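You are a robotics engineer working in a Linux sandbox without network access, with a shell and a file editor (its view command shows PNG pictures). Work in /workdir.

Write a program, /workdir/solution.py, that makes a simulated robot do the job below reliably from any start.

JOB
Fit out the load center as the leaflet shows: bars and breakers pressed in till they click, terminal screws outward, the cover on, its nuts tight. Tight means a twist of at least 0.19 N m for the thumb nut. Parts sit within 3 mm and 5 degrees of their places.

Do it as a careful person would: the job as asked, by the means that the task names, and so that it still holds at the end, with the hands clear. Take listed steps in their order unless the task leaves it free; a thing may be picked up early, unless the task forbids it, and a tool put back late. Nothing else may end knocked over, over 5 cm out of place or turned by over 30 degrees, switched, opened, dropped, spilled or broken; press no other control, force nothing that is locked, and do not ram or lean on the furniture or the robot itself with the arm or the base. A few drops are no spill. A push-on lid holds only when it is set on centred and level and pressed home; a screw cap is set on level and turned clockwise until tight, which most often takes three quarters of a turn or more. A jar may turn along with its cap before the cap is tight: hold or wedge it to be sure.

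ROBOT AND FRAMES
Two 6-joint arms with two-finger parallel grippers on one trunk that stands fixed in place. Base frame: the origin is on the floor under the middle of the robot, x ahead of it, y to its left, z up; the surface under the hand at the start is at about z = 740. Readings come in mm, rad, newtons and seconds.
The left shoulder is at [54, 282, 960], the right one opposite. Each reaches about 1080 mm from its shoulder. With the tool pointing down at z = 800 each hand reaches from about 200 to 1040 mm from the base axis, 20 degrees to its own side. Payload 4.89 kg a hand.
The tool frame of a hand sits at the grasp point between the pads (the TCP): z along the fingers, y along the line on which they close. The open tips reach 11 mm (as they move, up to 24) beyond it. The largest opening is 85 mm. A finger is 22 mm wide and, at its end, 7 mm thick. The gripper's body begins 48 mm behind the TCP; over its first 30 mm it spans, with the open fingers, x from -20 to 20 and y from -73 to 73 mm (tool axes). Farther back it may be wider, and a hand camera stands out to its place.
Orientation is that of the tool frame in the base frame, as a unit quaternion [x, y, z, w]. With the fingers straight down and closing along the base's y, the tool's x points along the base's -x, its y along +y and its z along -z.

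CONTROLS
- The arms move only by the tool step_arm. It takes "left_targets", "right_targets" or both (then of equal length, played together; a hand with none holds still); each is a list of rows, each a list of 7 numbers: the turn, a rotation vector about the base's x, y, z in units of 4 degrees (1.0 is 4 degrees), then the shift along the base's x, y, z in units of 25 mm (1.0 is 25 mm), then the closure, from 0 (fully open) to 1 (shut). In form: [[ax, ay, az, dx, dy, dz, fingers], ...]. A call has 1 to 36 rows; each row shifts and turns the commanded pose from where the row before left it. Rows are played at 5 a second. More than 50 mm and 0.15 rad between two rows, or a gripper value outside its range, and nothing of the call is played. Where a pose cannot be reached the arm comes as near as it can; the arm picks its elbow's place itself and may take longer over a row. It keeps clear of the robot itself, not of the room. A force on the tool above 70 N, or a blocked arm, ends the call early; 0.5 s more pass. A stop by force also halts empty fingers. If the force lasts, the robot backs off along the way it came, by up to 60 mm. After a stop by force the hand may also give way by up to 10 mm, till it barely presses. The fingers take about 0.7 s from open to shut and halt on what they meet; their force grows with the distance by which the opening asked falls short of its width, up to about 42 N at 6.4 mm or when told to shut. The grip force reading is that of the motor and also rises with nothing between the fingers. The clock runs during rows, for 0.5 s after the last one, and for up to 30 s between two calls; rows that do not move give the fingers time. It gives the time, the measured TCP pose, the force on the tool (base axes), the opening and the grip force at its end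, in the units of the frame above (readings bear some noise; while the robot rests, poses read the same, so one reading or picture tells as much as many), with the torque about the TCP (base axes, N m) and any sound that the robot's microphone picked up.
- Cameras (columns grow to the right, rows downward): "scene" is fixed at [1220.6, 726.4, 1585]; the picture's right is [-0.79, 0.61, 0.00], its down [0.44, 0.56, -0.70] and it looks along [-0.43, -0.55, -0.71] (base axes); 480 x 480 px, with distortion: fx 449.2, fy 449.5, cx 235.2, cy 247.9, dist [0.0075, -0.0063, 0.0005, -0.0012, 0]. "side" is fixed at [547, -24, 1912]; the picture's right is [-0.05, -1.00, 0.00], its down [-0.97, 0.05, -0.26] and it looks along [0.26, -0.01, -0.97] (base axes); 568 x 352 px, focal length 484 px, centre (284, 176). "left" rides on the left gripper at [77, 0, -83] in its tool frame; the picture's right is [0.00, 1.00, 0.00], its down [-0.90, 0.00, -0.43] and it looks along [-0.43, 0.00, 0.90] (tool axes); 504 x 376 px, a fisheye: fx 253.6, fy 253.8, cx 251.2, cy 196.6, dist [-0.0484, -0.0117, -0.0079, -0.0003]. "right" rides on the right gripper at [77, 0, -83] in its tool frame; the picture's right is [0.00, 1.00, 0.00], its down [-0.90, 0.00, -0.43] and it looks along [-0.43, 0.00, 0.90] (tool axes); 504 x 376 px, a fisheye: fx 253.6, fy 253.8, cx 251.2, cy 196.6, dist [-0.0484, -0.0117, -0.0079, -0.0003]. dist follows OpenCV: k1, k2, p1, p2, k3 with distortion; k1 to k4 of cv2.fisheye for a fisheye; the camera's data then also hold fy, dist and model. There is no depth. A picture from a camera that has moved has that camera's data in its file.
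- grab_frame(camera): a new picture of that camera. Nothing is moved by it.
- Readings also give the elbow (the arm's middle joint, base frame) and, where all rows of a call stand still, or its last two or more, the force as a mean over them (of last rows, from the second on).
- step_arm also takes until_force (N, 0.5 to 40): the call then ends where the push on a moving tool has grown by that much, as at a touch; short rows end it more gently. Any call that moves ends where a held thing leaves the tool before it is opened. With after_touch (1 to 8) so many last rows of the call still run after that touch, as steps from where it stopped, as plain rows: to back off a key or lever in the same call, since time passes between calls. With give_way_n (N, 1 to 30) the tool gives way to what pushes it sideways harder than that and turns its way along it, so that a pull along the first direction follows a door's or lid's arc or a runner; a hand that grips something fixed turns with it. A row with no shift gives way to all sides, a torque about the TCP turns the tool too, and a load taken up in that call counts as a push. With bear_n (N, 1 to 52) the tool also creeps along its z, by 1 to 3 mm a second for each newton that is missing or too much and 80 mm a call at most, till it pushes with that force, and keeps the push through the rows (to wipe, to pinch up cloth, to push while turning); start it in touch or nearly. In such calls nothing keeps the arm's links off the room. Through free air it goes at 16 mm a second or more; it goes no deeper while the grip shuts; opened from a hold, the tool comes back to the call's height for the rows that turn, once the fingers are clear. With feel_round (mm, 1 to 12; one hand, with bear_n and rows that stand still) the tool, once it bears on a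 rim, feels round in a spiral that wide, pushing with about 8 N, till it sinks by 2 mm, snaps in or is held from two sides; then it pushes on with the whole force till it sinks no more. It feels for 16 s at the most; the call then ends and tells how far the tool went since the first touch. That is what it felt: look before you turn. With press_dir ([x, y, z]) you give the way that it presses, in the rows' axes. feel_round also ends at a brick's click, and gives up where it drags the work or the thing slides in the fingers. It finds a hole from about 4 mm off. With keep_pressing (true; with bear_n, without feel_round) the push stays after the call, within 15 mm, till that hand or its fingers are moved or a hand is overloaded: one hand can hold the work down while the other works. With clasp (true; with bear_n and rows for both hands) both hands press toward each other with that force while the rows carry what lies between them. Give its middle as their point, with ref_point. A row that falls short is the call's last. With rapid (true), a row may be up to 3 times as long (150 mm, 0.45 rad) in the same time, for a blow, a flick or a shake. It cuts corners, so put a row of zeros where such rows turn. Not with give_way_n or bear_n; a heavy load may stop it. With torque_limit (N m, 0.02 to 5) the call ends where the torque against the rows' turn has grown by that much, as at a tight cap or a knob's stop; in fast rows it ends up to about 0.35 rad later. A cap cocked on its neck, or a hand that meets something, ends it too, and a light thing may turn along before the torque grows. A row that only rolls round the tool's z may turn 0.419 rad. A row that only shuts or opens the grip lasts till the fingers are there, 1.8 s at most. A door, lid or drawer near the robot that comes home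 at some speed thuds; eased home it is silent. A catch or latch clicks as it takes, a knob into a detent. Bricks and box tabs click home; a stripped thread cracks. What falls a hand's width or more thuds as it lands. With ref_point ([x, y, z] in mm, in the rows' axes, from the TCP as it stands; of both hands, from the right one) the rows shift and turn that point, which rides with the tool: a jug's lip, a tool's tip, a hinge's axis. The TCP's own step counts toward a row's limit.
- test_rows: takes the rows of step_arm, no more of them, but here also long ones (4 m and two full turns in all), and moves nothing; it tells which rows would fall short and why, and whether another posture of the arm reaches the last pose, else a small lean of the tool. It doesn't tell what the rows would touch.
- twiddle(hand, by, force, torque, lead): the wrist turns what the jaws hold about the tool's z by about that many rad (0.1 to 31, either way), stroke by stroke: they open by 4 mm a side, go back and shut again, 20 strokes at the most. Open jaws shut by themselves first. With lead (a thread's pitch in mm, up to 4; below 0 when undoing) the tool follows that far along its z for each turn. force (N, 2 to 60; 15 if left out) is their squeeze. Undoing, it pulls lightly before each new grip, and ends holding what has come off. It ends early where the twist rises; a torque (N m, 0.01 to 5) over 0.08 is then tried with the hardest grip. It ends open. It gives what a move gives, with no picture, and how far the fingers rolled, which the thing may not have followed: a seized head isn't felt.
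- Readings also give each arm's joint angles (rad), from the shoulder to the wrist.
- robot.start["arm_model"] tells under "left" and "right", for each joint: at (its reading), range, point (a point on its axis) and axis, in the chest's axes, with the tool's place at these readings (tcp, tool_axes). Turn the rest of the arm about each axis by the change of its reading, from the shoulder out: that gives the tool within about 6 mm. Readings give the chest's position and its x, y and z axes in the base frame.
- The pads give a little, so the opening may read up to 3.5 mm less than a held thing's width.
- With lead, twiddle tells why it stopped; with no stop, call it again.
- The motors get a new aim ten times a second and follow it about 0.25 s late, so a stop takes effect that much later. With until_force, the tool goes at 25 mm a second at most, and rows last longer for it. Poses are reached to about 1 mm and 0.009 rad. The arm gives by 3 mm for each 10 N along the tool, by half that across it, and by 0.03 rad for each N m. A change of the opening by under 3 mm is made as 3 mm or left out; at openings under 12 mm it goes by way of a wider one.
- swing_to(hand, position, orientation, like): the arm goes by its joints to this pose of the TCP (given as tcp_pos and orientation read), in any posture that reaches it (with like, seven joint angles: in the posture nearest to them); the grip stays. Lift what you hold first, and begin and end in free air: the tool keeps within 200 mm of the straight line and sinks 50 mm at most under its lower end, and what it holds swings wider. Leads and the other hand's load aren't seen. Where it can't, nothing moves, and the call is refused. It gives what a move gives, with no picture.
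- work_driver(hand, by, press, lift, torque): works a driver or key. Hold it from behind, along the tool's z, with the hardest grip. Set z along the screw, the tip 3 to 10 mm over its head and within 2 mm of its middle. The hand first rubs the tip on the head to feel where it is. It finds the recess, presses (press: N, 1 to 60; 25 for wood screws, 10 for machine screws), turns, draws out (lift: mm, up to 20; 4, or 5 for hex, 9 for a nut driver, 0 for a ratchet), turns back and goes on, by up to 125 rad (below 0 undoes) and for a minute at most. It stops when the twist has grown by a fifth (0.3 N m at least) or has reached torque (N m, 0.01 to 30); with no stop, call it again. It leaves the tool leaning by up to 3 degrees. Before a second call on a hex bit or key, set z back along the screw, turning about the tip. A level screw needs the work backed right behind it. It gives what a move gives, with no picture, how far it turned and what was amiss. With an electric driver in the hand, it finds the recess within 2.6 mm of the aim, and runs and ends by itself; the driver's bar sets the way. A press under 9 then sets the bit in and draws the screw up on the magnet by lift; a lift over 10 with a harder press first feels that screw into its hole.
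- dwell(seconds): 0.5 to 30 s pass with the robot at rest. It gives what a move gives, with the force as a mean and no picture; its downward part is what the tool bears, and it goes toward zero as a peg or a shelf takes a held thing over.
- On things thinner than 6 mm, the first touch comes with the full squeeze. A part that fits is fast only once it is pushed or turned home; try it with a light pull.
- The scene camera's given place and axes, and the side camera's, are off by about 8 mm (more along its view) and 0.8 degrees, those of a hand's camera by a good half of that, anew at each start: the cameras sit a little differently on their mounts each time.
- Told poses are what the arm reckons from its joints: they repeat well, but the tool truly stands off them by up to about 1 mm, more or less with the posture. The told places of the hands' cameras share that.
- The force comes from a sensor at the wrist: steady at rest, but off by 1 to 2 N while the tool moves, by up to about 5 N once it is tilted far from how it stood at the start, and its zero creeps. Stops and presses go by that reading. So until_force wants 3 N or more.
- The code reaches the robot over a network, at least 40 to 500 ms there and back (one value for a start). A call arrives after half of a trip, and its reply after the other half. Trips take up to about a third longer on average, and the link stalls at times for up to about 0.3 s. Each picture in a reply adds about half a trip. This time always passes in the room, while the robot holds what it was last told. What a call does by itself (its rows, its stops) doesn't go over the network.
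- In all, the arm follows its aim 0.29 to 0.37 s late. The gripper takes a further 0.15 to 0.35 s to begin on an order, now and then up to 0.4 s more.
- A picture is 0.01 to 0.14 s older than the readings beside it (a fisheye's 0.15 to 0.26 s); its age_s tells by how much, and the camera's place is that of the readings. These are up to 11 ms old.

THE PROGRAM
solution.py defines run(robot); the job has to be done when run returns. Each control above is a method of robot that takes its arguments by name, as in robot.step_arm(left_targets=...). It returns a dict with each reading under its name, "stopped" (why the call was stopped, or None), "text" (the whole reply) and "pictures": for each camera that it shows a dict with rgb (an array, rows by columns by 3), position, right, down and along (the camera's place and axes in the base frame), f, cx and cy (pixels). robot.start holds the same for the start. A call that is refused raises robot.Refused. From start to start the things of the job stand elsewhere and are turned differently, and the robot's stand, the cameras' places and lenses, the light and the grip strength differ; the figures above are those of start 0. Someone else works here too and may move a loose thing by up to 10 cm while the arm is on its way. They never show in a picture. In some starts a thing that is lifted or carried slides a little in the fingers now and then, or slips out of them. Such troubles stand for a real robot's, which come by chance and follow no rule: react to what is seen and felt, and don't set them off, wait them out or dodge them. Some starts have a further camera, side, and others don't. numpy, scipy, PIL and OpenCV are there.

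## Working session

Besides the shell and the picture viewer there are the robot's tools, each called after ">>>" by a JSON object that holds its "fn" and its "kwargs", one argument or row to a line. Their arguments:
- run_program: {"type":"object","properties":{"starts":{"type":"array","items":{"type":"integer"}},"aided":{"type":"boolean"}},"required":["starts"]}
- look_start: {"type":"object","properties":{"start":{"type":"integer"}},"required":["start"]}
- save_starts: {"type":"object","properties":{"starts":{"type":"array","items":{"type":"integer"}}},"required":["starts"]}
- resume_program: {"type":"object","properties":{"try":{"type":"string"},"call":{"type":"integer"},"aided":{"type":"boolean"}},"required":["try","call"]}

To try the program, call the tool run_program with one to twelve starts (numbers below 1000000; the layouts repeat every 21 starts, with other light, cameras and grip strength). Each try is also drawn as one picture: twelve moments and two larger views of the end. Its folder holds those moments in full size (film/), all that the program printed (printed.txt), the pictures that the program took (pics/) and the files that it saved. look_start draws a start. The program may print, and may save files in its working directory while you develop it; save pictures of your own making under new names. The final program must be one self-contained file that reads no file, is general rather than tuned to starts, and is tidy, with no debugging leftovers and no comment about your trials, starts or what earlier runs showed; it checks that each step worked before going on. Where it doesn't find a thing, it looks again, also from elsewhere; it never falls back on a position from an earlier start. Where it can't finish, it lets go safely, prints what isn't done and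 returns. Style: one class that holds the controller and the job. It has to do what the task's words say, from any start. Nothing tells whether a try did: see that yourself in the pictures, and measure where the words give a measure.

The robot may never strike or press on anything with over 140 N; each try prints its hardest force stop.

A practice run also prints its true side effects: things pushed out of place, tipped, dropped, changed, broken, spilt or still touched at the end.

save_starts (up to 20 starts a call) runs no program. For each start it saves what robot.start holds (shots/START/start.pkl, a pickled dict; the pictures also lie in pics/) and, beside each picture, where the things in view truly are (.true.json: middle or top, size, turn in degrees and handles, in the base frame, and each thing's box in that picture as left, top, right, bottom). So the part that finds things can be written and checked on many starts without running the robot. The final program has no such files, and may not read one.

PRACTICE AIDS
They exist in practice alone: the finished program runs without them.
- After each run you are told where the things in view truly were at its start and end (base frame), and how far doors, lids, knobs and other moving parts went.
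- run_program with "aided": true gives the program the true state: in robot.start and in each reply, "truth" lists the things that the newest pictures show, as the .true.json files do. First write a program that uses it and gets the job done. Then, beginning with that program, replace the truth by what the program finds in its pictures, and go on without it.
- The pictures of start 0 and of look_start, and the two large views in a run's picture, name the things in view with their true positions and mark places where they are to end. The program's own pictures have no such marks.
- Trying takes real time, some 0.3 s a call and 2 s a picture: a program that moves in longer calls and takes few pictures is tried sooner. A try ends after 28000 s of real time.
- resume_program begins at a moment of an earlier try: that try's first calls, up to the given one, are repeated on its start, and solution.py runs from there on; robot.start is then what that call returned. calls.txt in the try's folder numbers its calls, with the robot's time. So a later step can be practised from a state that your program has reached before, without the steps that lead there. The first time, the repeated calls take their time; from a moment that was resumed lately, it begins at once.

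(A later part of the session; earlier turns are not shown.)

```bash
cd /workdir && ls && wc -l src/*.py && cat src/a_helpers.py
```

```text
__pycache__
base.py
core.py
ex1.py
fitbox.py
fitparts.py
mk.sh
models.py
pics
runs
shots
solution.py
src
src_v1
start0
tmp
tools.py
vis.py
vw.py
  506 src/a_helpers.py
  711 src/b_job.py
   60 src/c_dev.py
 1277 total
"""Fit out a load center with two arms and the cameras on their hands.

Lengths are in mm and angles in degrees. Poses are 4 x 4 matrices. Each thing is described by a few
coloured blocks, which serve to find it in a picture, to measure its pose and to keep clear of it.
"""
from functools import cache
from types import SimpleNamespace

import cv2
import numpy as np
from scipy.spatial.transform import Rotation


# ---------------------------------------------------------------------------------------- poses

def frame(xyz=(0, 0, 0), rotation=np.eye(3)):
    pose = np.eye(4)
    pose[:3, :3], pose[:3, 3] = rotation, xyz
    return pose


def nudge(x=0., y=0., z=0., rx=0., ry=0., rz=0.):
    """The pose made of a shift and a rotation vector."""
    return frame((x, y, z), Rotation.from_rotvec([rx, ry, rz], degrees=True).as_matrix())


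def unnudge(pose):
    return np.r_[pose[:3, 3], Rotation.from_matrix(pose[:3, :3]).as_rotvec(degrees=True)]


def inv(pose):
    return np.linalg.inv(pose)


def move(pose, points):
    return np.asarray(points, float) @ pose[:3, :3].T + pose[:3, 3]


def raised(pose, by):
    return frame((0, 0, by)) @ pose


def at_height(pose, z):
    return raised(pose, z - pose[2, 3])


def bearing(vector):
    return np.degrees(np.arctan2(vector[1], vector[0]))


def along(angle):
    return np.array([np.cos(np.radians(angle)), np.sin(np.radians(angle))])


def wrap(angle):
    return (angle + 180) % 360 - 180


def tool_pose(xyz, yaw=0., lean=(0., 0.)):
    """Fingers down and turned by yaw, then leaned so that they point toward +x and +y."""
    return nudge(*xyz, lean[1], -lean[0]) @ nudge(rz=yaw) @ nudge(ry=180)


def tool_angles(pose):
    """The yaw and lean from which tool_pose makes this orientation."""
    z = pose[:3, 2]
    lean = along(bearing(z)) * np.degrees(np.arccos(np.clip(-z[2], -1, 1)))
    return bearing((nudge(rx=-lean[1], ry=lean[0]) @ pose)[:2, 0] * -1), lean


# --------------------------------------------------------------------------------------- shapes

TAN = np.array([190., 160., 118.])
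BLACK, CHARCOAL, SLATE = (45, 42, 38), (56, 52, 48), (76, 70, 65)
GREY, STEEL, WHITE = (190, 186, 180), (200, 196, 190), (240, 238, 232)
BLUE, YELLOW, RED, GREEN = (95, 145, 225), (228, 205, 55), (235, 50, 42), (55, 170, 72)
COPPER, BRASS, BORE = (205, 110, 58), (195, 142, 42), (70, 45, 12)


def block(x, y, z, colour, edges=True, disc=False):
    """A cuboid, or an upright cylinder, by its spans; a single number spans both ways."""
    spans = np.array([sorted(s) if np.ndim(s) else (-s, s) for s in (x, y, z)], float)
    return [*spans[:, 0], *spans[:, 1], *colour, edges, disc]


def peg(x, y, radius, z, colour, edges=True):
    return block((x - radius, x + radius), (y - radius, y + radius), z, colour, edges, disc=True)


def corners(row):
    ring = along(np.arange(0, 360, 30)).T if row[10] else np.array([(1, 1), (1, -1), (-1, -1), (-1, 1)])
    flat = (row[:2] + row[3:5] + ring * (row[3:5] - row[:2])) / 2
    return np.vstack([np.insert(flat, 2, z, 1) for z in row[[2, 5]]])


def surface(blocks, gap):
    """Patches on the outside of the blocks, about gap apart."""
    patches = []
    for row in blocks:
        middle, half = (row[:3] + row[3:6]) / 2, (row[3:6] - row[:3]) / 2
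        counts = np.ceil(2 * half / gap)
        for axis in range(3):
            ticks = [(-1., 1.) if k == axis else (np.arange(count) * 2 + 1) / count - 1 for k, count in enumerate(counts)]
            share = np.stack(np.meshgrid(*ticks), -1).reshape(-1, 3)
            normal = share * np.eye(3)[axis]
            if row[10]:
                share[:, :2] *= (np.abs(share[:, :2]).max(1) / (np.hypot(*share[:, :2].T) + 1e-9))[:, None]
                normal = normal if axis == 2 else share * [1, 1, 0]
            area = np.prod(np.delete(2 * half / counts, axis))
            patches.append(np.c_[middle + half * share, normal, np.tile([area, *row[6:9]], (len(share), 1))])
    patches = np.vstack(patches)
    scaled = np.abs((patches[:, None, :3] + .05 * patches[:, None, 3:6]) * 2 - blocks[:, :3] - blocks[:, 3:6])
    scaled /= blocks[:, 3:6] - blocks[:, :3]
    buried = (scaled.max(-1) < 1) & (np.linalg.norm(scaled[..., :2], axis=-1) * blocks[:, 10] < 1)
    patches = patches[~buried.any(1)]
    colours, paint = np.unique(patches[:, 7:], axis=0, return_inverse=True)
    return SimpleNamespace(points=patches[:, :3], normals=patches[:, 3:6], areas=patches[:, 6],
                           colours=colours, paint=paint.ravel())


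def kind(name, family, blocks, keys, grain, turn_step, symmetry=1):
    """keys: the blocks by which it is searched for, on a grid of grain mm and turn_step degrees."""
    blocks = np.array(blocks, float)
    half = blocks[:, 3:6].max(0) / [1, 1, 2]
    return SimpleNamespace(name=name, family=family, blocks=blocks, keys=keys, grain=grain, turn_step=turn_step,
                           symmetry=symmetry, half=half, middle=half * [0, 0, 1], skin=surface(blocks, 2 * grain + 1),
                           corners=np.vstack([corners(row) for row in blocks]))


def breaker(name, colour, poles):
    """The terminal screws lie toward +x."""
    half = 12.5 + (poles - 1) * PITCH / 2
    blocks = [block(22, half, (45, 57), colour), block(38, half, (0, 45), CHARCOAL),
              block((1.6, 8.6), half - 7.5, (57, 65.5), BLACK)]
    blocks += [peg(30, (k - (poles - 1) / 2) * PITCH, 4.5, (45, 46), STEEL, edges=False) for k in range(poles)]
    return kind(name, 'breaker', blocks, [0], 2., 10)


def bar(name, colour, foot):
    blocks = [block(50, 6, (6, 19), colour), block(50, 6, (0, 6), foot)]
    for x in np.linspace(-43, 43, 8):
        blocks += [peg(x, 0, 3.3, (19, 21), STEEL), block((x - 2, x + 2), 6.1, (10.5, 14.5), CHARCOAL, edges=False)]
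    return kind(name, 'bar', blocks, [0], 2., 6, symmetry=2)


def cover():
    """The label lies toward -y."""
    sheet = (0, 2.6)
    blocks = [block(34.7, (-155, -95.5), (2.6, 2.7), YELLOW), block(5.6, 50, (27, 35.5), CHARCOAL, edges=False),
              block(17.5, 80, sheet, GREY), block(64.8, (-170, -80), sheet, GREY),
              block(64.8, (80, 95), sheet, GREY), block(64.8, (149, 170), sheet, GREY)]
    for s in (1, -1):
        blocks += [block((s * 64.8, s * 115), 170, sheet, GREY), block((s * 24, s * 64.8), (95, 149), sheet, GREY)]
    return kind('cover', 'cover', blocks, [0, 1, 6, 8], 4., 3)


def box():
    """The holders of the bars lie toward -y, the socket of the main breaker toward +y."""
    blocks = [block(85.4, 82.7, (3, 13.4), SLATE), block(54.8, (-117.1, -94.9), (3, 34.4), WHITE),
              block(54.8, (-153.4, -131.2), (3, 34.4), GREEN), block(43.6, (90.7, 153.6), (3, 17.4), CHARCOAL),
              block(113, 168, (0, 3), GREY, edges=False), block(2.8, 80, (13.4, 27), BLACK, edges=False)]
    for s in (1, -1):
        blocks += [block((s * 113, s * 115), 170, (0, RIM), GREY), block(115, (s * 168, s * 170), (0, RIM), GREY),
                   block((s * 3, s * 24.4), 78.5, (13.4, 13.7), COPPER),
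                   block((s * 80.2, s * 85.4), 83.1, (13.4, 19.4), STEEL)]
        blocks += [block((s * 81.7, s * 115), (t * 136.7, t * 170), (RIM - 8, RIM), GREY) for t in (1, -1)]
    blocks += [peg(x, y, 3, (RIM, 78.5), STEEL, edges=False) for x, y in STUDS]
    return kind('box', 'box', blocks, [0, 1, 2, 3], 4., 3)


def tip(opening):
    """How far the fingertips reach beyond the tool's centre point."""
    return np.sqrt(57.5 ** 2 - (opening / 2 - 5.7) ** 2) - 33


def gripper(opening):
    """The hand as its camera sees it; only the pads have exact edges."""
    y, z = opening / 2 + .35, tip(opening) - .2
    blocks = [block(20, 40, (-90, -48), BLACK, edges=False), block(37, 37, (-200, -82), BLACK, edges=False)]
    for s in (1, -1):
        blocks += [block(10.6, (s * y, s * (y + 6.5)), (z - 37.5, z), CHARCOAL),
                   block(9, (s * (y + 6.5), s * (y + 14)), (z - 38, z - 5), CHARCOAL, edges=False),
                   block(15, (s * (y + 1), s * (y + 32)), (z - 62, z - 36), CHARCOAL, edges=False),
                   block(20, (s * (y + 1), s * 73), (-90, z - 55), CHARCOAL, edges=False)]
    return np.array(blocks, float)


PITCH = 26.2
RIM = 61.1
STUDS = (-97, 152), (97, -152), (97, 152), (-97, -152)
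BOX, COVER = box(), cover()
NUT = kind('thumb nut', 'nut', [peg(0, 0, 13, (0, 14), BRASS), peg(0, 0, 3.2, (-.1, 14.1), BORE)], [0, 1], 1., 360)
NEUTRAL, GROUND = bar('neutral bar', STEEL, WHITE), bar('ground bar', COPPER, GREEN)
MAIN, DOUBLE = breaker('main breaker', GREEN, 2), breaker('red breaker', RED, 2)
B15, B20, TANDEM = (breaker(name + ' breaker', colour, 1)
                    for name, colour in (('blue', BLUE), ('yellow', YELLOW), ('white', WHITE)))
MOUNT = frame((77, 0, -82.5), Rotation.from_euler('zyx', [90, -25.5, 0], degrees=True).as_matrix())


def cast(blocks, origin, rays):
    """Where rays first hit the blocks: the distance, the block, and the axis of the face."""
    rays = np.where(np.abs(rays) < 1e-9, 1e-9, rays)[:, None, :]
    a, b = (blocks[:, :3] - origin) / rays, (blocks[:, 3:6] - origin) / rays
    enter, leave = np.minimum(a, b), np.maximum(a, b)
    for k in np.flatnonzero(blocks[:, 10]):
        offset, flat = origin[:2] - (blocks[k, :2] + blocks[k, 3:5]) / 2, rays[:, 0, :2]
        square = (flat ** 2).sum(1)
        middle = -flat @ offset / square
        chord = middle ** 2 + ((blocks[k, 3] - blocks[k, 0]) ** 2 / 4 - offset @ offset) / square
        chord = np.sign(chord) * np.sqrt(np.abs(chord))
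        enter[:, k, :2], leave[:, k, :2] = (middle - chord)[:, None], (middle + chord)[:, None]
    distance = enter.max(-1)
    distance = np.where((distance <= leave.min(-1)) & (distance > 0), distance, np.inf)
    ray, hit = np.arange(len(distance)), distance.argmin(1)
    return distance[ray, hit], hit, enter[ray, hit].argmax(-1)


def render(blocks, origin, rays, up):
    """The colours that the rays meet, lit from above, and how far away."""
    distance, hit, axis = cast(blocks, origin, rays)
    return np.where(np.isfinite(distance)[:, None], blocks[hit, 6:9] * (.62 + .38 * up[axis, None] ** 2), TAN), distance


def outline(blocks, gap):
    """Points along the edges of the blocks, with the edges' directions."""
    points, directions = [], []
    for row in blocks[blocks[:, 9] > 0]:
        low, size = row[:3], row[3:6] - row[:3]
        if row[10]:
            ring = along(np.arange(0, 360, 15)).T
            for z in (0, 1):
                points.append(low + size * np.c_[(ring + 1) / 2, np.full(len(ring), z)])
                directions.append(np.c_[-ring[:, 1], ring[:, 0], np.zeros(len(ring))])
            continue
        for axis in np.flatnonzero(size >= 5):
            count = max(1, int((size[axis] - 3) / gap))
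            share = (1.5 + (np.arange(count) + .5) / count * (size[axis] - 3)) / size[axis]
            for corner in ((0, 0), (0, 1), (1, 0), (1, 1)):
                points.append(low + size * np.insert(np.tile(np.array(corner, float), (count, 1)), axis, share, 1))
                directions.append(np.tile(np.eye(3)[axis], (count, 1)))
    return np.vstack(points), np.vstack(directions)


# ------------------------------------------------------------------------------------- pictures

def bend(view, angle):
    return np.polyval([*view.k[::-1], 1], angle ** 2)


def to_pixels(view, points):
    """Fisheye projection of points given in the camera's axes."""
    radius = np.maximum(np.hypot(points[..., 0], points[..., 1]), 1e-9)
    angle = np.minimum(np.arctan2(radius, points[..., 2]), 1.3)
    return view.c + view.f * points[..., :2] * (angle * bend(view, angle) / radius)[..., None]


def to_rays(view, pixels):
    flat = (pixels - view.c) / view.f
    angle = radius = np.maximum(np.linalg.norm(flat, axis=-1), 1e-9)
    for _ in range(8):
        angle = np.minimum(radius / bend(view, angle), 1.3)
    return np.concatenate([flat * (np.sin(angle) / radius)[..., None], np.cos(angle)[..., None]], -1)


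def sample(image, pixels):
    pixels = np.ascontiguousarray(pixels, np.float32)
    if pixels.ndim == 2:
        return sample(image, pixels[None])[0] if len(pixels) else np.zeros((0, *image.shape[2:]))
    return cv2.remap(image, pixels, None, cv2.INTER_LINEAR)


def balance(rgb):
    """Even out brightness and colour cast by the look of the table."""
    rgb = rgb.astype(np.float32)
    r, g, b = np.moveaxis(rgb, -1, 0)
    table = (r > 100) & (r < 250) & (g > .72 * r) & (g < .95 * r) & (b > .55 * g) & (b < .86 * g)
    return rgb * (TAN / np.median(rgb[table], 0)).astype(np.float32) if table.mean() > .02 else rgb


def free_pixels(view, camera=None, opening=0.):
    """The pixels that the lens covers and, if the camera's pose in the tool is given, no finger hides."""
    height, width = view.rgb.shape[:2]
    grid = np.stack(np.meshgrid(np.arange(1., width + 2, 3), np.arange(1., height + 2, 3)), -1)
    hidden = np.linalg.norm(grid - view.c, axis=-1) > 240
    if camera is not None:
        rays = to_rays(view, grid.reshape(-1, 2)) @ camera[:3, :3].T
        hidden |= np.isfinite(cast(gripper(opening), camera[:3, 3], rays)[0]).reshape(hidden.shape)
    hidden = cv2.dilate(hidden.astype(np.uint8), np.ones((3, 3), np.uint8))
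    free = np.kron(1 - hidden, np.ones((3, 3)))[:height, :width].astype(np.float32)
    free[:4] = free[-4:] = free[:, :4] = free[:, -4:] = 0
    return free


def tone(rgb):
    """Colours on a scale on which hue counts for much and shading for little."""
    rgb = np.log(np.asarray(rgb, np.float32) + 40)
    return rgb - .72 * rgb.mean(-1, keepdims=True)


def likeness(rgb, colour):
    """How much pixels look like a colour, from 0 to 1."""
    spread = .12 + .5 * np.linalg.norm(tone(colour) - tone(TAN), axis=-1)
    return np.exp(-(np.linalg.norm(tone(rgb) - tone(colour), axis=-1) / np.minimum(spread, .42)) ** 2)


def find_edges(view, blocks, pose, reach, gap):
    """Match the visible edges of blocks, at a pose in the camera's axes, to edges within reach pixels."""
    points, directions = outline(blocks, gap)
    origin = inv(pose)[:3, 3]
    distance = np.linalg.norm(points - origin, axis=1)
    pixels = to_pixels(view, move(pose, points))
    seen = sample(view.free, pixels) > .99
    seen[seen] = cast(blocks, origin, ((points - origin) / distance[:, None])[seen])[0] > distance[seen] - .3
    points, directions, distance, pixels = points[seen], directions[seen], distance[seen], pixels[seen]
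    tangent = to_pixels(view, move(pose, points + directions)) - pixels
    length = np.linalg.norm(tangent, axis=1) + 1e-9
    tangent /= length[:, None]
    normal = tangent[:, ::-1] * [1, -1]
    side = [render(blocks, origin, to_rays(view, pixels + s * normal) @ pose[:3, :3], (view.pose @ pose)[2, :3])[0]
            for s in (-2.2, -.15, .15, 2.2)]
    contrast = np.linalg.norm(side[2] - side[1], axis=1)
    clutter = np.linalg.norm(side[0] - side[1], axis=1) + np.linalg.norm(side[2] - side[3], axis=1)
    clean = (contrast > 40) & (clutter < .3 * contrast) & (length * distance > .35 * view.f[0])
    points, pixels, tangent, normal = points[clean], pixels[clean], tangent[clean], normal[clean]
    if not len(points):
        return SimpleNamespace(points=points, pixels=pixels, normal=normal, weight=np.zeros(0))
    shifts = np.arange(-reach - 1.5, reach + 1.6, .5)
    line = pixels[:, None] + shifts[:, None] * normal[:, None]
    profile = sum(sample(view.rgb, line + s * tangent[:, None]) for s in (-1, 0, 1)) / 3
    change, expected = tone(profile[:, 4:]) - tone(profile[:, :-4]), (tone(side[2]) - tone(side[1]))[clean, None]
    agreement = (change * expected).sum(-1) / (np.linalg.norm(change, axis=-1) * np.linalg.norm(expected, axis=-1) + 1e-9)
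    slope = np.linalg.norm(profile[:, 4:] - profile[:, :-4], axis=-1) / 2 * np.clip(.5 + agreement, 0, 1)
    before, here, after, shifts = slope[:, :-2], slope[:, 1:-1], slope[:, 2:], shifts[3:-3]
    peak = (here >= before) & (here > after)
    best = np.arange(len(points)), np.where(peak, here * np.exp(-.5 * (shifts / reach) ** 2), -1e9).argmax(1)
    curve = np.minimum(before[best] - 2 * here[best] + after[best], -1e-6)
    shift = shifts[best[1]] + .25 * np.clip((before[best] - after[best]) / curve, -1, 1)
    return SimpleNamespace(points=points, pixels=pixels + shift[:, None] * normal, normal=normal,
                           weight=np.clip((here[best] - 6) / 20, 0, 1) * peak[best])


def fit_edges(sights, poses_of, start, spread, reaches, gap=3.):
    """Fit parameters to the edges in several (view, blocks); poses_of gives the blocks' poses in each camera.

    spread is how far from zero each parameter is expected to lie. Also returns the share of matched edges.
    """
    values, prior = np.array(start, float), np.diag(1 / np.array(spread, float) ** 2)
    for reach in reaches:
        found = [find_edges(view, blocks, pose, reach, gap) for (view, blocks), pose in zip(sights, poses_of(values))]
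        strength = np.concatenate([edges.weight for edges in found])

        def misses(trial):
            return np.concatenate([((to_pixels(view, move(pose, e.points)) - e.pixels) * e.normal).sum(1)
                                   for (view, _), pose, e in zip(sights, poses_of(trial), found)])
        for _ in range(3):
            miss = misses(values)
            slopes = np.stack([(misses(values + 1e-3 * unit) - miss) / 1e-3 for unit in np.eye(len(values))], 1)
            weight = strength / (1 + (2 * miss / reach) ** 2) ** 2
            values -= np.linalg.solve(slopes.T @ (slopes * weight[:, None]) + prior,
                                      slopes.T @ (miss * weight) + prior @ values)
    return values, ((strength > .2) & (np.abs(misses(values)) < 1.5)).sum() / (len(strength) + 3)


def resemblance(view, shape, pose):
    """How well the view shows a thing at a pose, from 0 to 1, and which share of its top is in sight."""
    skin = shape.skin
    top = skin.normals @ pose[2, :3] > .55
    points, paint, pose = skin.points[top], skin.paint[top], inv(view.pose) @ pose
    origin, pixels = inv(pose)[:3, 3], to_pixels(view, move(pose, points))
    free = sample(view.free, pixels) > .99
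    seen = free & (cast(shape.blocks, origin, points - origin)[0] > .999)
    scores = [likeness(sample(view.rgb, pixels[seen & (paint == k)]), colour).mean()
              for k, colour in enumerate(skin.colours) if (seen & (paint == k)).sum() > 2]
    return np.mean(scores or [0.]), free.mean()


def search(view, shape, ground, middle, radius):
    """Poses at which the key colours of a thing stand out in the view, best first."""
    ticks = np.arange(-radius - shape.half.max(), radius + shape.half.max(), shape.grain)
    grid = np.stack(np.meshgrid(middle[0] + ticks, middle[1] + ticks, indexing='ij'), -1)
    margin = max(3 * shape.grain, 4)
    size = int((np.hypot(*np.abs(shape.blocks[shape.keys][:, :5]).max(0)[[3, 4]]) + margin) / shape.grain) + 1
    window = np.stack(np.meshgrid(*[np.arange(-size, size + 1) * shape.grain] * 2, indexing='ij'), -1)
    turns = np.arange(0, 180 if len(shape.keys) == 1 else 360, shape.turn_step)
    scores = np.zeros((len(turns), len(ticks), len(ticks)), np.float32)
    for row in shape.blocks[shape.keys]:
        pixels = to_pixels(view, move(inv(view.pose), np.insert(grid, 2, ground + row[5], -1)))
        paint = likeness(sample(view.rgb, pixels), row[6:9]) * sample(view.free, pixels)
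        for score, turn in zip(scores, turns):
            offset = window @ nudge(rz=turn)[:2, :2] - (row[:2] + row[3:5]) / 2
            half = (row[3:5] - row[:2]) / 2
            beyond = np.linalg.norm(offset, axis=-1) - half[0] if row[10] else (np.abs(offset) - half).max(-1)
            inside, around = beyond <= 0, (beyond > 0) & (beyond <= margin)
            kernel = (inside / inside.sum() - around / around.sum()) / len(shape.keys)
            score += cv2.filter2D(paint.astype(np.float32), -1, kernel, borderType=cv2.BORDER_CONSTANT)
    best = scores.max(0)
    peaks = (best == cv2.dilate(best, np.ones((size, size), np.uint8))) & (best > .15)
    peaks &= np.linalg.norm(grid - middle[:2], axis=-1) < radius
    return [(best[i, j], nudge(*grid[i, j], ground, rz=turns[scores[:, i, j].argmax()]))
            for i, j in sorted(zip(*np.nonzero(peaks)), key=lambda peak: -best[peak])]


def refine(views, shape, pose, leeway=6., free=(0, 1, 5)):
    """A pose fitted to edges within leeway mm, and the share of them that were found.

    free picks the shifts and turns that may change; as a rule the thing only slides over the table.
    """
    middle = frame(move(pose, shape.middle))

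    def placed(v):
        return middle @ nudge(*v @ np.eye(6)[list(free)]) @ inv(middle) @ pose
    nearest = min(np.linalg.norm(move(pose, 2 * shape.middle) - view.pose[:3, 3]) / view.f[0] for view in views)
    values, matched = fit_edges([(view, shape.blocks) for view in views], lambda v: [inv(view.pose) @ placed(v) for view in views],
                                np.zeros(len(free)), [8] * len(free), np.geomspace(max(5, leeway / nearest), 2, 4),
                                min(3, shape.half[1] / 3))
    return placed(values), matched


def without_glare(view, shape):
    """The view with the glare that brass and copper can throw put back to their colour."""
    red, green, blue = np.moveaxis(view.raw.astype(int), -1, 0)
    if shape is NUT:
        glare, colour = cv2.dilate(np.uint8(green > 240), np.ones((2, 2), np.uint8)) > 0, BRASS
    elif shape is GROUND:
        glare, colour = (red > 240) & (red > blue + 70) & (red > green + 15), COPPER
    else:
        return view
    return SimpleNamespace(**{**vars(view), 'rgb': np.where(glare[..., None], np.float32(colour), view.rgb)})


def evidence(view, shape, parts):
    """For each colour of a shape, how much better it explains each pixel than the table and the known parts do.

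    A last layer holds the distance of these parts, behind which nothing can be seen.
    """
    height, width = view.free.shape
    grid = np.stack(np.meshgrid(np.arange(.5, width, 2), np.arange(.5, height, 2)), -1)
    rays, origin = to_rays(view, grid) @ view.pose[:3, :3].T, view.pose[:3, 3]
    known = np.tile(np.float32([*TAN, 2000]), (*grid.shape[:2], 1))
    for part in parts:
        near = np.linalg.norm(np.cross(rays, centre(part) - origin), axis=-1) < np.linalg.norm(part.shape.half)
        drawn = np.c_[render(part.shape.blocks, move(inv(part.pose), origin), rays[near] @ part.pose[:3, :3], part.pose[2, :3])]
        known[near] = np.where(drawn[:, 3:] < known[near][:, 3:], drawn, known[near])
    known = cv2.resize(known, (width, height), interpolation=cv2.INTER_NEAREST)
    seen = tone(without_glare(view, shape).rgb)

    def distance(colour):
        return np.min([np.linalg.norm(seen - tone(colour * shade), axis=-1) for shade in (.55, .8, 1.1)], 0)
    rival = np.minimum(distance(known[..., :3]), .4)
    layers = [cv2.GaussianBlur(np.clip((rival - distance(colour)) / .12, -1, 1) * view.free, (0, 0), 1)
              for colour in shape.skin.colours]
    return np.stack(layers + [known[..., 3]])


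def support(view, layers, points, paint):
    """The evidence for points of given colours, and the rays from the camera to them."""
    rays = np.float32(points - view.pose[:3, 3])
    pixels = np.int32(to_pixels(view, rays @ np.float32(view.pose[:3, :3])) + .5)
    column, row = np.clip(pixels[..., 0], 0, layers.shape[2] - 1), np.clip(pixels[..., 1], 0, layers.shape[1] - 1)
    distance = np.linalg.norm(rays, axis=-1)
    return layers[paint, row, column] * (distance < layers[-1, row, column] + 5), rays / distance[..., None]


def clues(sights, shape, middle, radius):
    """The points round a spot on the table at which several (view, evidence) show the key colour, best first."""
    ticks = np.arange(-radius, radius, 4.)
    grid = middle + np.stack(np.meshgrid(ticks, ticks, (6, 13, 22, 32, 42, 52, 64, 78), indexing='ij'), -1)
    paint = np.flatnonzero((shape.skin.colours == shape.blocks[0, 6:9]).all(1))[0]
    votes = np.sort([support(view, layers, grid, paint)[0] for view, layers in sights], 0)
    scores = cv2.GaussianBlur(votes[-2] + np.maximum(votes, -.4).sum(0) / 3, (0, 0), 1)
    best = scores.max(-1)
    peaks = (best == cv2.dilate(best, np.ones((17, 17), np.uint8))) & (best > .3)
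    return [grid[i, j, scores[i, j].argmax()] for i, j in sorted(zip(*np.nonzero(peaks)), key=lambda peak: -best[peak])]


def agreement(sights, shape, turns, places, count):
    """How much of the evidence a thing explains at each of many poses, by about count patches of its skin."""
    skin, total = shape.skin, 0
    some = slice(None, None, len(skin.areas) // count + 1)
    points = np.float32(skin.points[some] @ turns.swapaxes(1, 2) + places[:, None])
    normals = np.float32(skin.normals[some] @ turns.swapaxes(1, 2))
    for view, layers in sights:
        value, rays = support(view, layers, points, skin.paint[some])
        total += (value * np.maximum(-(normals * rays).sum(-1), 0)) @ skin.areas[some]
    return total * 4 / skin.areas[some].sum() / len(sights)


def rummage(sights, shape, clue, ground):
    """The pose, however tipped, that best explains the evidence round a clue, and how well."""
    random, key = np.random.default_rng(0), (shape.blocks[0, :3] + shape.blocks[0, 3:6]) / 2
    turns, spots = Rotation.random(3000, random_state=0).as_matrix(), np.tile(clue, (3000, 1))
    for step, kept in enumerate((90, 90, 60, 60, 40, 40, 25, 25, 15, 15, 8, 8, 4, 4, 1)):
        brood, spread = min(1 + 9 * step, 12), .82 ** step
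        noise = random.normal(size=(len(spots), brood, 6)) * (np.arange(brood) > 0)[:, None] * spread
        swing = Rotation.from_rotvec(noise[..., 3:].reshape(-1, 3) * 12 / shape.half.max()).as_matrix()
        turns, spots = swing @ np.repeat(turns, brood, 0), (spots[:, None] + 8 * noise[..., :3]).reshape(-1, 3)
        spots[:, 2] = np.maximum(spots[:, 2], ground - (turns[:, 2] @ (shape.corners - key).T).min(1))
        scores = agreement(sights, shape, turns, spots - turns @ key, 120 if step < 4 else 400)
        best = scores.reshape(-1, brood).argmax(1) + np.arange(0, len(scores), brood)
        best = best[np.argsort(-scores[best])[:kept]]
        turns, spots = turns[best], spots[best]
    return frame(spots[0] - turns[0] @ key, turns[0]), scores.max()


def centre(part):
    return move(part.pose, part.shape.middle)
```

View /workdir/tmp/m1.png

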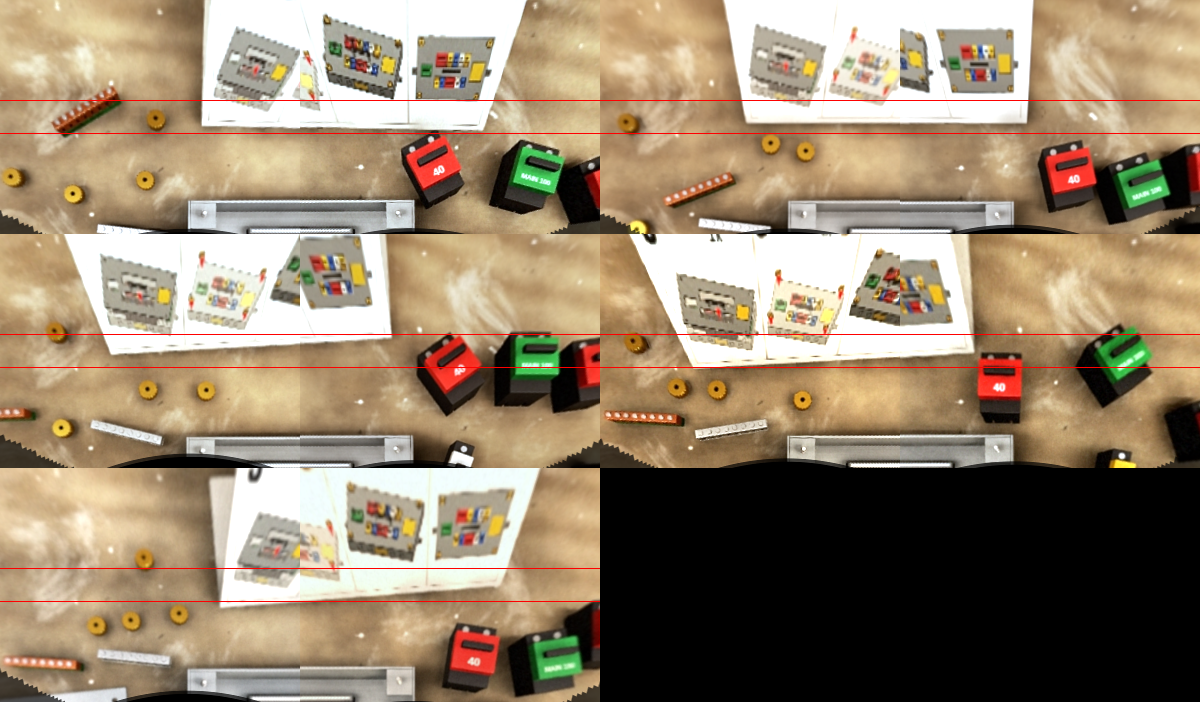

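```bash
cd /workdir && sed -n 1,330p src/b_job.py
```

```text
# ------------------------------------------------------------------------------- parts and grips

STANCES = [nudge(), nudge(rx=90), nudge(rx=-90), nudge(ry=90), nudge(ry=-90), nudge(rx=180)]
TURNS_TO_UPRIGHT = {'breaker': (0, 1, 1, 1, 1, 2), 'bar': (0, 2, 2, 1, 1, 2), 'nut': (0, 1, 1, 1, 1, 2), 'cover': (0,)}


def thing(shape, pose, quality=1., alike=1.):
    return SimpleNamespace(shape=shape, pose=pose, quality=quality, alike=alike)


def apart(part, point):
    return np.linalg.norm((centre(part) - point)[:2])


def within(part, point, margin=4.):
    return (np.abs(move(inv(part.pose), point) - part.shape.middle) < part.shape.half + margin).all()


def clash(one, other):
    """Whether two things would fill the same space; the cover leaves room for things on top of it."""
    return (one.shape is COVER) == (other.shape is COVER) and (within(one, centre(other)) or within(other, centre(one)))


def resting(shape, turn, spot):
    """The pose of a thing that rests, turned so, with its middle over a spot on the table."""
    offset = np.r_[turn[:2, :3] @ shape.middle, (shape.corners @ turn[2, :3]).min()]
    return frame(spot - offset, turn[:3, :3])


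def assess(views, shape, guess, leeway=6., free=(0, 1, 5)):
    """The thing near a guessed pose, with the quality of the match."""
    pose, matched = refine(views, shape, guess, leeway, free)
    alike, in_sight = np.mean([resemblance(view, shape, pose) for view in views], 0)
    return thing(shape, pose, matched * min(1, alike / .5) * min(1, in_sight / .7), alike)


def merit(part):
    return part.quality + part.alike / 2


def identify(view, shape, guess):
    """The upright thing near a guessed pose, whichever way round it stands."""
    starts = {'breaker': [nudge(rz=turn) for turn in (0, 90, 180, 270)], 'bar': [nudge(x) for x in (0, 6, -6, 12, -12)]}
    return max((assess([view], shape, guess @ start) for start in starts.get(shape.family, [nudge()])), key=merit)


def identify_fallen(views, shape, guess, ground):
    """The thing near a guessed pose, whichever way it lies; flat on the table if it is nearly so."""
    starts = {'breaker': [nudge(rz=180)], 'bar': [nudge(x, rx=roll) for x in (6, -6) for roll in (0, 90, 180, 270)]}
    middle = frame(shape.middle)
    part = max((assess(views, shape, guess @ middle @ start @ inv(middle), 5, range(6))
                for start in [nudge(), *starts.get(shape.family, [])]), key=merit)
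    up = part.pose[2, :3]
    axis = np.round(up)
    if axis @ up > .997 and axis @ axis == 1 and move(part.pose, shape.corners)[:, 2].min() < ground + 2:
        level = part.pose @ nudge(0, 0, 0, *np.degrees(np.cross(axis, up)))
        flat = assess(views, shape, resting(shape, level, np.r_[centre(part)[:2], ground]), 3)
        return flat if flat.quality > part.quality - .08 else part
    return part


@cache
def hull(opening):
    """Points on the outside of the hand and its camera."""
    blocks = np.vstack([gripper(opening), block((64, 102), 15, (-112, -72), BLACK),
                        block((37, 64), 6, (-130, -100), BLACK), block((-56, -37), 18, (-122, -76), BLACK)])
    return np.vstack([surface(blocks, 5.).points, *map(corners, blocks)])


def relief(parts):
    """A map of how high the parts reach, with a cell for each mm; MAP_CORNER is where it begins."""
    heights = np.zeros(MAP_SIZE, np.float32)
    blocks = [move(part.pose, corners(row)) for part in parts for row in part.shape.blocks]
    for points in sorted(blocks, key=lambda points: points[:, 2].max()):
        cv2.fillConvexPoly(heights, cv2.convexHull(np.int32(np.round(points[:, :2] - MAP_CORNER))[:, ::-1].copy()), points[:, 2].max())
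    return heights


def widened(heights, by):
    return cv2.dilate(heights, cv2.getStructuringElement(cv2.MORPH_ELLIPSE, (2 * by + 1, 2 * by + 1)))


def under(heights, points):
    cells = np.clip(np.round(points[..., :2] - MAP_CORNER).astype(int), 0, np.array(MAP_SIZE) - 1)
    return heights[cells[..., 0], cells[..., 1]]


def lean_of(tool):
    return np.degrees(np.arccos(np.clip(-tool[2, 2], -1, 1)))


def grip(point, turn, width, gap, reach, pitch=0, ahead=0, spare=2.5, final=False, roll=0, foot=0):
    """A way to take a thing: the pads close along its y, turned by turn, with their tips reach beyond a point.

    The hand leans by pitch about the closing line and may stay higher by spare. With roll, the pads tip
    the upright thing by that much as they close, over an edge that lies foot from its middle.
    A final grip is one with which the thing can be fitted.
    """
    tool = frame(point) @ turn @ nudge(ry=180 - pitch) @ frame((ahead, 0, reach - tip(width)))
    rolled = np.eye(4)
    if roll:
        rise = point[2] * np.cos(np.radians(roll)) + foot * abs(np.sin(np.radians(roll)))
        rolled = turn @ nudge(z=rise, rx=roll) @ frame((0, 0, -point[2])) @ inv(turn)
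    return SimpleNamespace(tool=tool, rolled=rolled, roll=roll, width=width, opening=min(width + 2 * gap, OPEN), spare=spare,
                           final=final and not pitch and not roll, cost=abs(roll) * foot / 8 + abs(ahead) / 2 - gap)


def grips(shape):
    sides, ends, faces = ([nudge(rx=rx, rz=rz) for rx, rz in turns] for turns in
                          (((0, 0), (0, 180)), ((0, 90), (0, -90)), ((90, 0), (-90, 0))))
    around = range(-180, 180, 5)
    if shape.family == 'breaker':
        return ([grip((0, 0, 49), turn, 44, 6, 3.2, final=True, roll=roll, foot=38) for turn in ends for roll in (0, 6, -6)] +
                [grip((0, 0, 30), turn, 2 * shape.half[1], gap, -4, pitch, ahead, 5)
                 for turn in sides for pitch in around for gap in (3.5, 7) for ahead in (0, 8, -8, 16, -16)] +
                [grip((0, 0, 26), turn, 76, 4.5, 4, pitch, ahead, 6) for turn in ends for pitch in around for ahead in (0, 8, -8)] +
                [grip((-12, 0, 28.5), turn, 57, 5, 4, pitch, 0, 6) for turn in faces for pitch in (0, 180)])
    if shape.family == 'bar':
        return ([grip((0, 0, 12), turn, 12, 8, 3.4, pitch, final=True, roll=roll, foot=6)
                 for turn in sides for pitch in range(-30, 31, 5) for roll in range(-35, 36, 5)] +
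                [grip((x, 0, 10.5), turn, 12, 7, 3.4, pitch, 0, 4) for turn in sides for pitch in around for x in (0, 24.6, -24.6)] +
                [grip((x, 0, 10.5), turn, 20.5, 6, 3.4, pitch, 0, 7) for turn in faces for pitch in around for x in (0, 24.6, -24.6)])
    if shape.family == 'nut':
        return [grip((0, 0, 7), nudge(rz=turn), 26, gap, 5, pitch, 0, 6, final=True)
                for turn in range(0, 360, 10) for pitch in around[::2] for gap in (4, 8)]
    return [grip((0, 0, 31), turn, 11.5, 10, 17.5, spare=5, final=True) for turn in ends]


def stances(shape, hold):
    """The ways in which a hand can put down a thing that it holds at a pose, each with its cost, best first."""
    ways = []
    for stance, turns in zip(STANCES, TURNS_TO_UPRIGHT[shape.family]):
        tool = resting(shape, stance, 0) @ inv(hold)
        if lean_of(tool) < MOST_LEAN and abs(tool[2, 1]) < .3 and move(tool, (102, 0, -72))[2] > 2:
            ways.append((100 * turns + lean_of(tool) ** 2 / 80, stance))
    return sorted(ways, key=lambda way: way[0])


# -------------------------------------------------------------------------------------- the job

def seat(shape, x, y, z, yaw=0, bias=(0, 0)):
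    """A place in the box; bias is the side on which there is more room for the thing going in."""
    return SimpleNamespace(shape=shape, pose=nudge(x, y, z, rz=yaw), bias=np.array(bias, float))


def breaker_row(side, shapes):
    seats, edge = [], 3 * PITCH
    for shape in shapes:
        width = 2 * shape.half[1] + 1.2
        seats.append(seat(shape, side * 41, edge - width / 2, 14, 90 - side * 90, (side * .6, -.3 if seats else 0)))
        edge -= width
    return seats


LEAFLET = [seat(NEUTRAL, 0, -106, 31), seat(GROUND, 0, -142.3, 31), seat(MAIN, 0, 122.1, 14),
           *breaker_row(1, [DOUBLE, B20, B15, TANDEM, B20]), *breaker_row(-1, [B20, B15, DOUBLE, TANDEM, B15]),
           seat(COVER, 0, 0, RIM),
           *[seat(NUT, x, y, RIM + 2.6) for x, y in STUDS]]
SIDES = {'left': 1, 'right': -1}
OPEN = 85.
PLATE = 13.4
TABLE = 740.
MAP_CORNER, MAP_SIZE = (300, -750), (1000, 1500)
BALL = surface(np.array([block(1, 1, 1, GREY)], float), .4).points
BALL = BALL / np.linalg.norm(BALL, axis=1, keepdims=True)
MOST_LEAN = 62
GOOD = .72           # the quality from which a match in a picture is believed
NUT_TORQUE = .28


class Fitter:
    """Moves the arms, keeps track of the loose parts, and fits them in the order of the leaflet."""

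    def __init__(self, robot):
        self.robot = robot
        self.reading = robot.start
        self.aim = {hand: self.tool(hand) for hand in SIDES}
        self.jaws = dict.fromkeys(SIDES, OPEN)
        self.camera, self.box, self.grips = {}, {}, {}
        self.loose, self.phantoms = [], []
        self.held = None
        self.todo = list(LEAFLET)
        self.clicks = 0

    # ------------------------------------------------------------------------------------ arms

    def tool(self, hand):
        return frame(self.reading[hand + '_tcp_pos'], Rotation.from_quat(self.reading[hand + '_orientation']).as_matrix())

    def force(self, hand):
        return np.array(self.reading[hand + '_contact_force'], float)

    def take_reading(self, reply):
        self.reading = reply
        heard = [line for line in reply['text'].splitlines() if line.startswith('heard')]
        self.clicks += any('snap' in line or 'click' in line for line in heard)
        if self.held and 'left the tool' in (reply['stopped'] or ''):
            self.held.lost = True

    def posture(self, hand, pose):
        """How the arm stands for a pose of the tool: its stretch, its bearing, the last joint and the wrist's housings."""
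        side, fingers = SIDES[hand], pose[:3, 2]
        shoulder = np.add(self.robot.start['chest position'], [60, 420 * side, 0])
        wrist = pose[:3, 3] - 242 * fingers
        heading = bearing(wrist - shoulder) + side * np.degrees(np.arcsin(134 / max(np.hypot(*(wrist - shoulder)[:2]), 134)))
        across = np.r_[along(heading + 90), 0]
        ahead = np.cross(fingers, across) / np.linalg.norm(np.cross(fingers, across))
        housings = np.array([wrist, wrist - 100 * ahead, wrist - 100 * ahead + side * 134 * across])
        return SimpleNamespace(stretch=np.linalg.norm(housings[2] - shoulder), heading=heading, housings=housings,
                               roll=bearing(pose[:3, 0] @ np.c_[-ahead, np.cross(fingers, ahead)]))

    def reaches(self, hand, *poses):
        postures = [self.posture(hand, pose) for pose in poses]
        return all(250 < posture.stretch < 814 and abs(posture.roll) < 166 for posture in postures)

    def outside(self, hand, pose, opening):
        """Points on the outside of the hand and the wrist at a pose of the tool."""
        return np.vstack([move(pose, hull(round(opening))), *[middle + 60 * BALL for middle in self.posture(hand, pose).housings]])

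    def way(self, hand, start, goal, pace):
        """The poses of the rows that lead from start to goal without winding up the wrist."""
        ends = []
        for pose in (start, goal):
            (yaw, lean), posture = tool_angles(pose), self.posture(hand, pose)
            unwound = posture.heading + posture.roll
            ends.append(np.r_[pose[:3, 3], unwound + wrap(yaw - unwound), lean])
        count = int(max(np.linalg.norm((ends[1] - ends[0])[:3]) / pace, np.linalg.norm((ends[1] - ends[0])[3:]) / 6.5)) + 1
        return [tool_pose(point[:3], point[3], point[4:]) for point in np.linspace(*ends, count + 1)[1:]]

    def go(self, hand, *goals, pace=45., touch=None):
        """Move through the goals at pace mm a row, or till a touch of that force. True if it got there."""
        poses = [self.aim[hand]]
        for goal in goals:
            poses += self.way(hand, poses[-1], goal, pace)
        rows = [[*unnudge(pose @ inv(last))[3:] / 4, *(pose - last)[:3, 3] / 25, 1 - self.jaws[hand] / OPEN]
                for last, pose in zip(poses, poses[1:])]
        guard = {'until_force': touch} if touch else {}
        for first in range(0, len(rows), 36):
            self.take_reading(self.robot.step_arm(**{hand + '_targets': np.array(rows[first:first + 36]).tolist()}, **guard))
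            if self.reading['stopped'] or 'out of reach' in self.reading['text']:
                self.aim[hand] = self.tool(hand)
                if "on the row's line" in (self.reading['stopped'] or ''):
                    line, rest = (poses[-1] - poses[-2])[:3, 3], (poses[-1] - self.aim[hand])[:3, 3]
                    self.aim[hand] = frame(-line * (line @ rest) / (line @ line + 1e-9)) @ poses[-1]
                return False
        self.aim[hand] = poses[-1]
        return True

    def settle(self, hand, goal):
        """In free air, come to rest at the goal, making up for any drift of the commanded pose."""
        for _ in range(4):
            self.go(hand, goal)
            miss = unnudge(inv(goal) @ self.tool(hand))
            if np.linalg.norm(miss[:3]) < 1.2 and np.abs(miss[3:]).max() < .7:
                break
            self.go(hand, goal)
            if np.linalg.norm((goal - self.tool(hand))[:3, 3]) > 1.2 or np.abs(miss[3:]).max() > .7:
                self.aim[hand] = self.tool(hand)

    def set_jaws(self, hand, opening):
        self.jaws[hand] = opening
        self.go(hand, self.aim[hand])

    def skyline(self):
        """The height at which things pass over all that stands on the table."""
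        return 14 + max([TABLE + 79] + [move(part.pose, part.shape.corners)[:, 2].max() for part in self.loose + self.fitted()])

    def over(self, hand, *poses):
        """The least height of the tool at which the hand and what it holds clear the skyline in all these poses."""
        lowest = [self.outside(hand, at_height(pose, 0), min(self.jaws[hand], 44))[:, 2].min() for pose in poses]
        if self.held and self.held.hand == hand:
            lowest += [move(at_height(pose, 0) @ self.held.pose, self.held.shape.corners)[:, 2].min() for pose in poses]
        return self.skyline() - min(lowest)

    def above(self, hand, pose):
        """The pose from which to come down to this one, the way the pads run."""
        up = np.eye(3)[2] - pose[2, 1] * pose[:3, 1]
        return frame(up / up[2] * max(0, self.over(hand, pose) - pose[2, 3])) @ pose

    def travel(self, hand, goal):
        """Up, across over everything on the table, and to the goal; the other hand makes room first."""
        for other in SIDES:
            if other != hand and np.linalg.norm((self.aim[other] - self.rest(other))[:3, 3]) > 30:
                self.cross(other, self.rest(other))
        return self.cross(hand, goal)

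    def cross(self, hand, goal):
        height = self.over(hand, self.aim[hand], *self.way(hand, self.aim[hand], goal, 200)[::-2])
        way = [at_height(pose, max(pose[2, 3], height)) for pose in (self.aim[hand], goal)]
        return self.go(hand, *way, goal, pace=30 if self.held else 45)

    @staticmethod
    def rest(hand):
        return tool_pose((500, 520 * SIDES[hand], TABLE + 230))

    # ---------------------------------------------------------------------------------- seeing

    def look(self, hand):
        picture = self.robot.grab_frame(camera=hand)['pictures'][hand]
        u, _, vt = np.linalg.svd(np.array([picture['right'], picture['down'], picture['along']], float).T)
        view = SimpleNamespace(raw=picture['rgb'], rgb=balance(picture['rgb']), f=np.array([picture['f'], picture['fy']]),
                               c=np.array([picture['cx'], picture['cy']]), k=np.array(picture['dist']), hand=hand,
                               tool=frame(self.reading[hand + '_tcp_pos'], u @ vt @ MOUNT[:3, :3].T))
        view.pose = view.tool @ self.camera.get(hand, MOUNT)
        view.free = free_pixels(view, self.camera.get(hand), self.reading[hand + '_opening'])
        return view

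    def look_from(self, hand, pose):
        self.travel(hand, pose)
        self.go(hand, pose)
        return self.look(hand)

    def vantage(self, hand, point, yaw, height):
        """The least leaning pose, at a height and within reach, in which the fingers aim at a point; or None."""
        heading = self.posture(hand, tool_pose(point)).heading
        for lean in range(0, 41, 8):
            pose = tool_pose(point, yaw, lean * along(heading))
            pose = pose @ frame((0, 0, (height - point[2]) / pose[2, 2]))
            if self.reaches(hand, pose):
                return pose
        return None

    def calibrate(self, hand):
        """Find how the camera sits on the hand, from the fingers and the box, and where the box stands."""
        for spot in ((470, 0), (400, 0), (470, 80 * SIDES[hand])):
            self.camera.pop(hand, None)
            fingers = []
            for opening in (43., OPEN):
```

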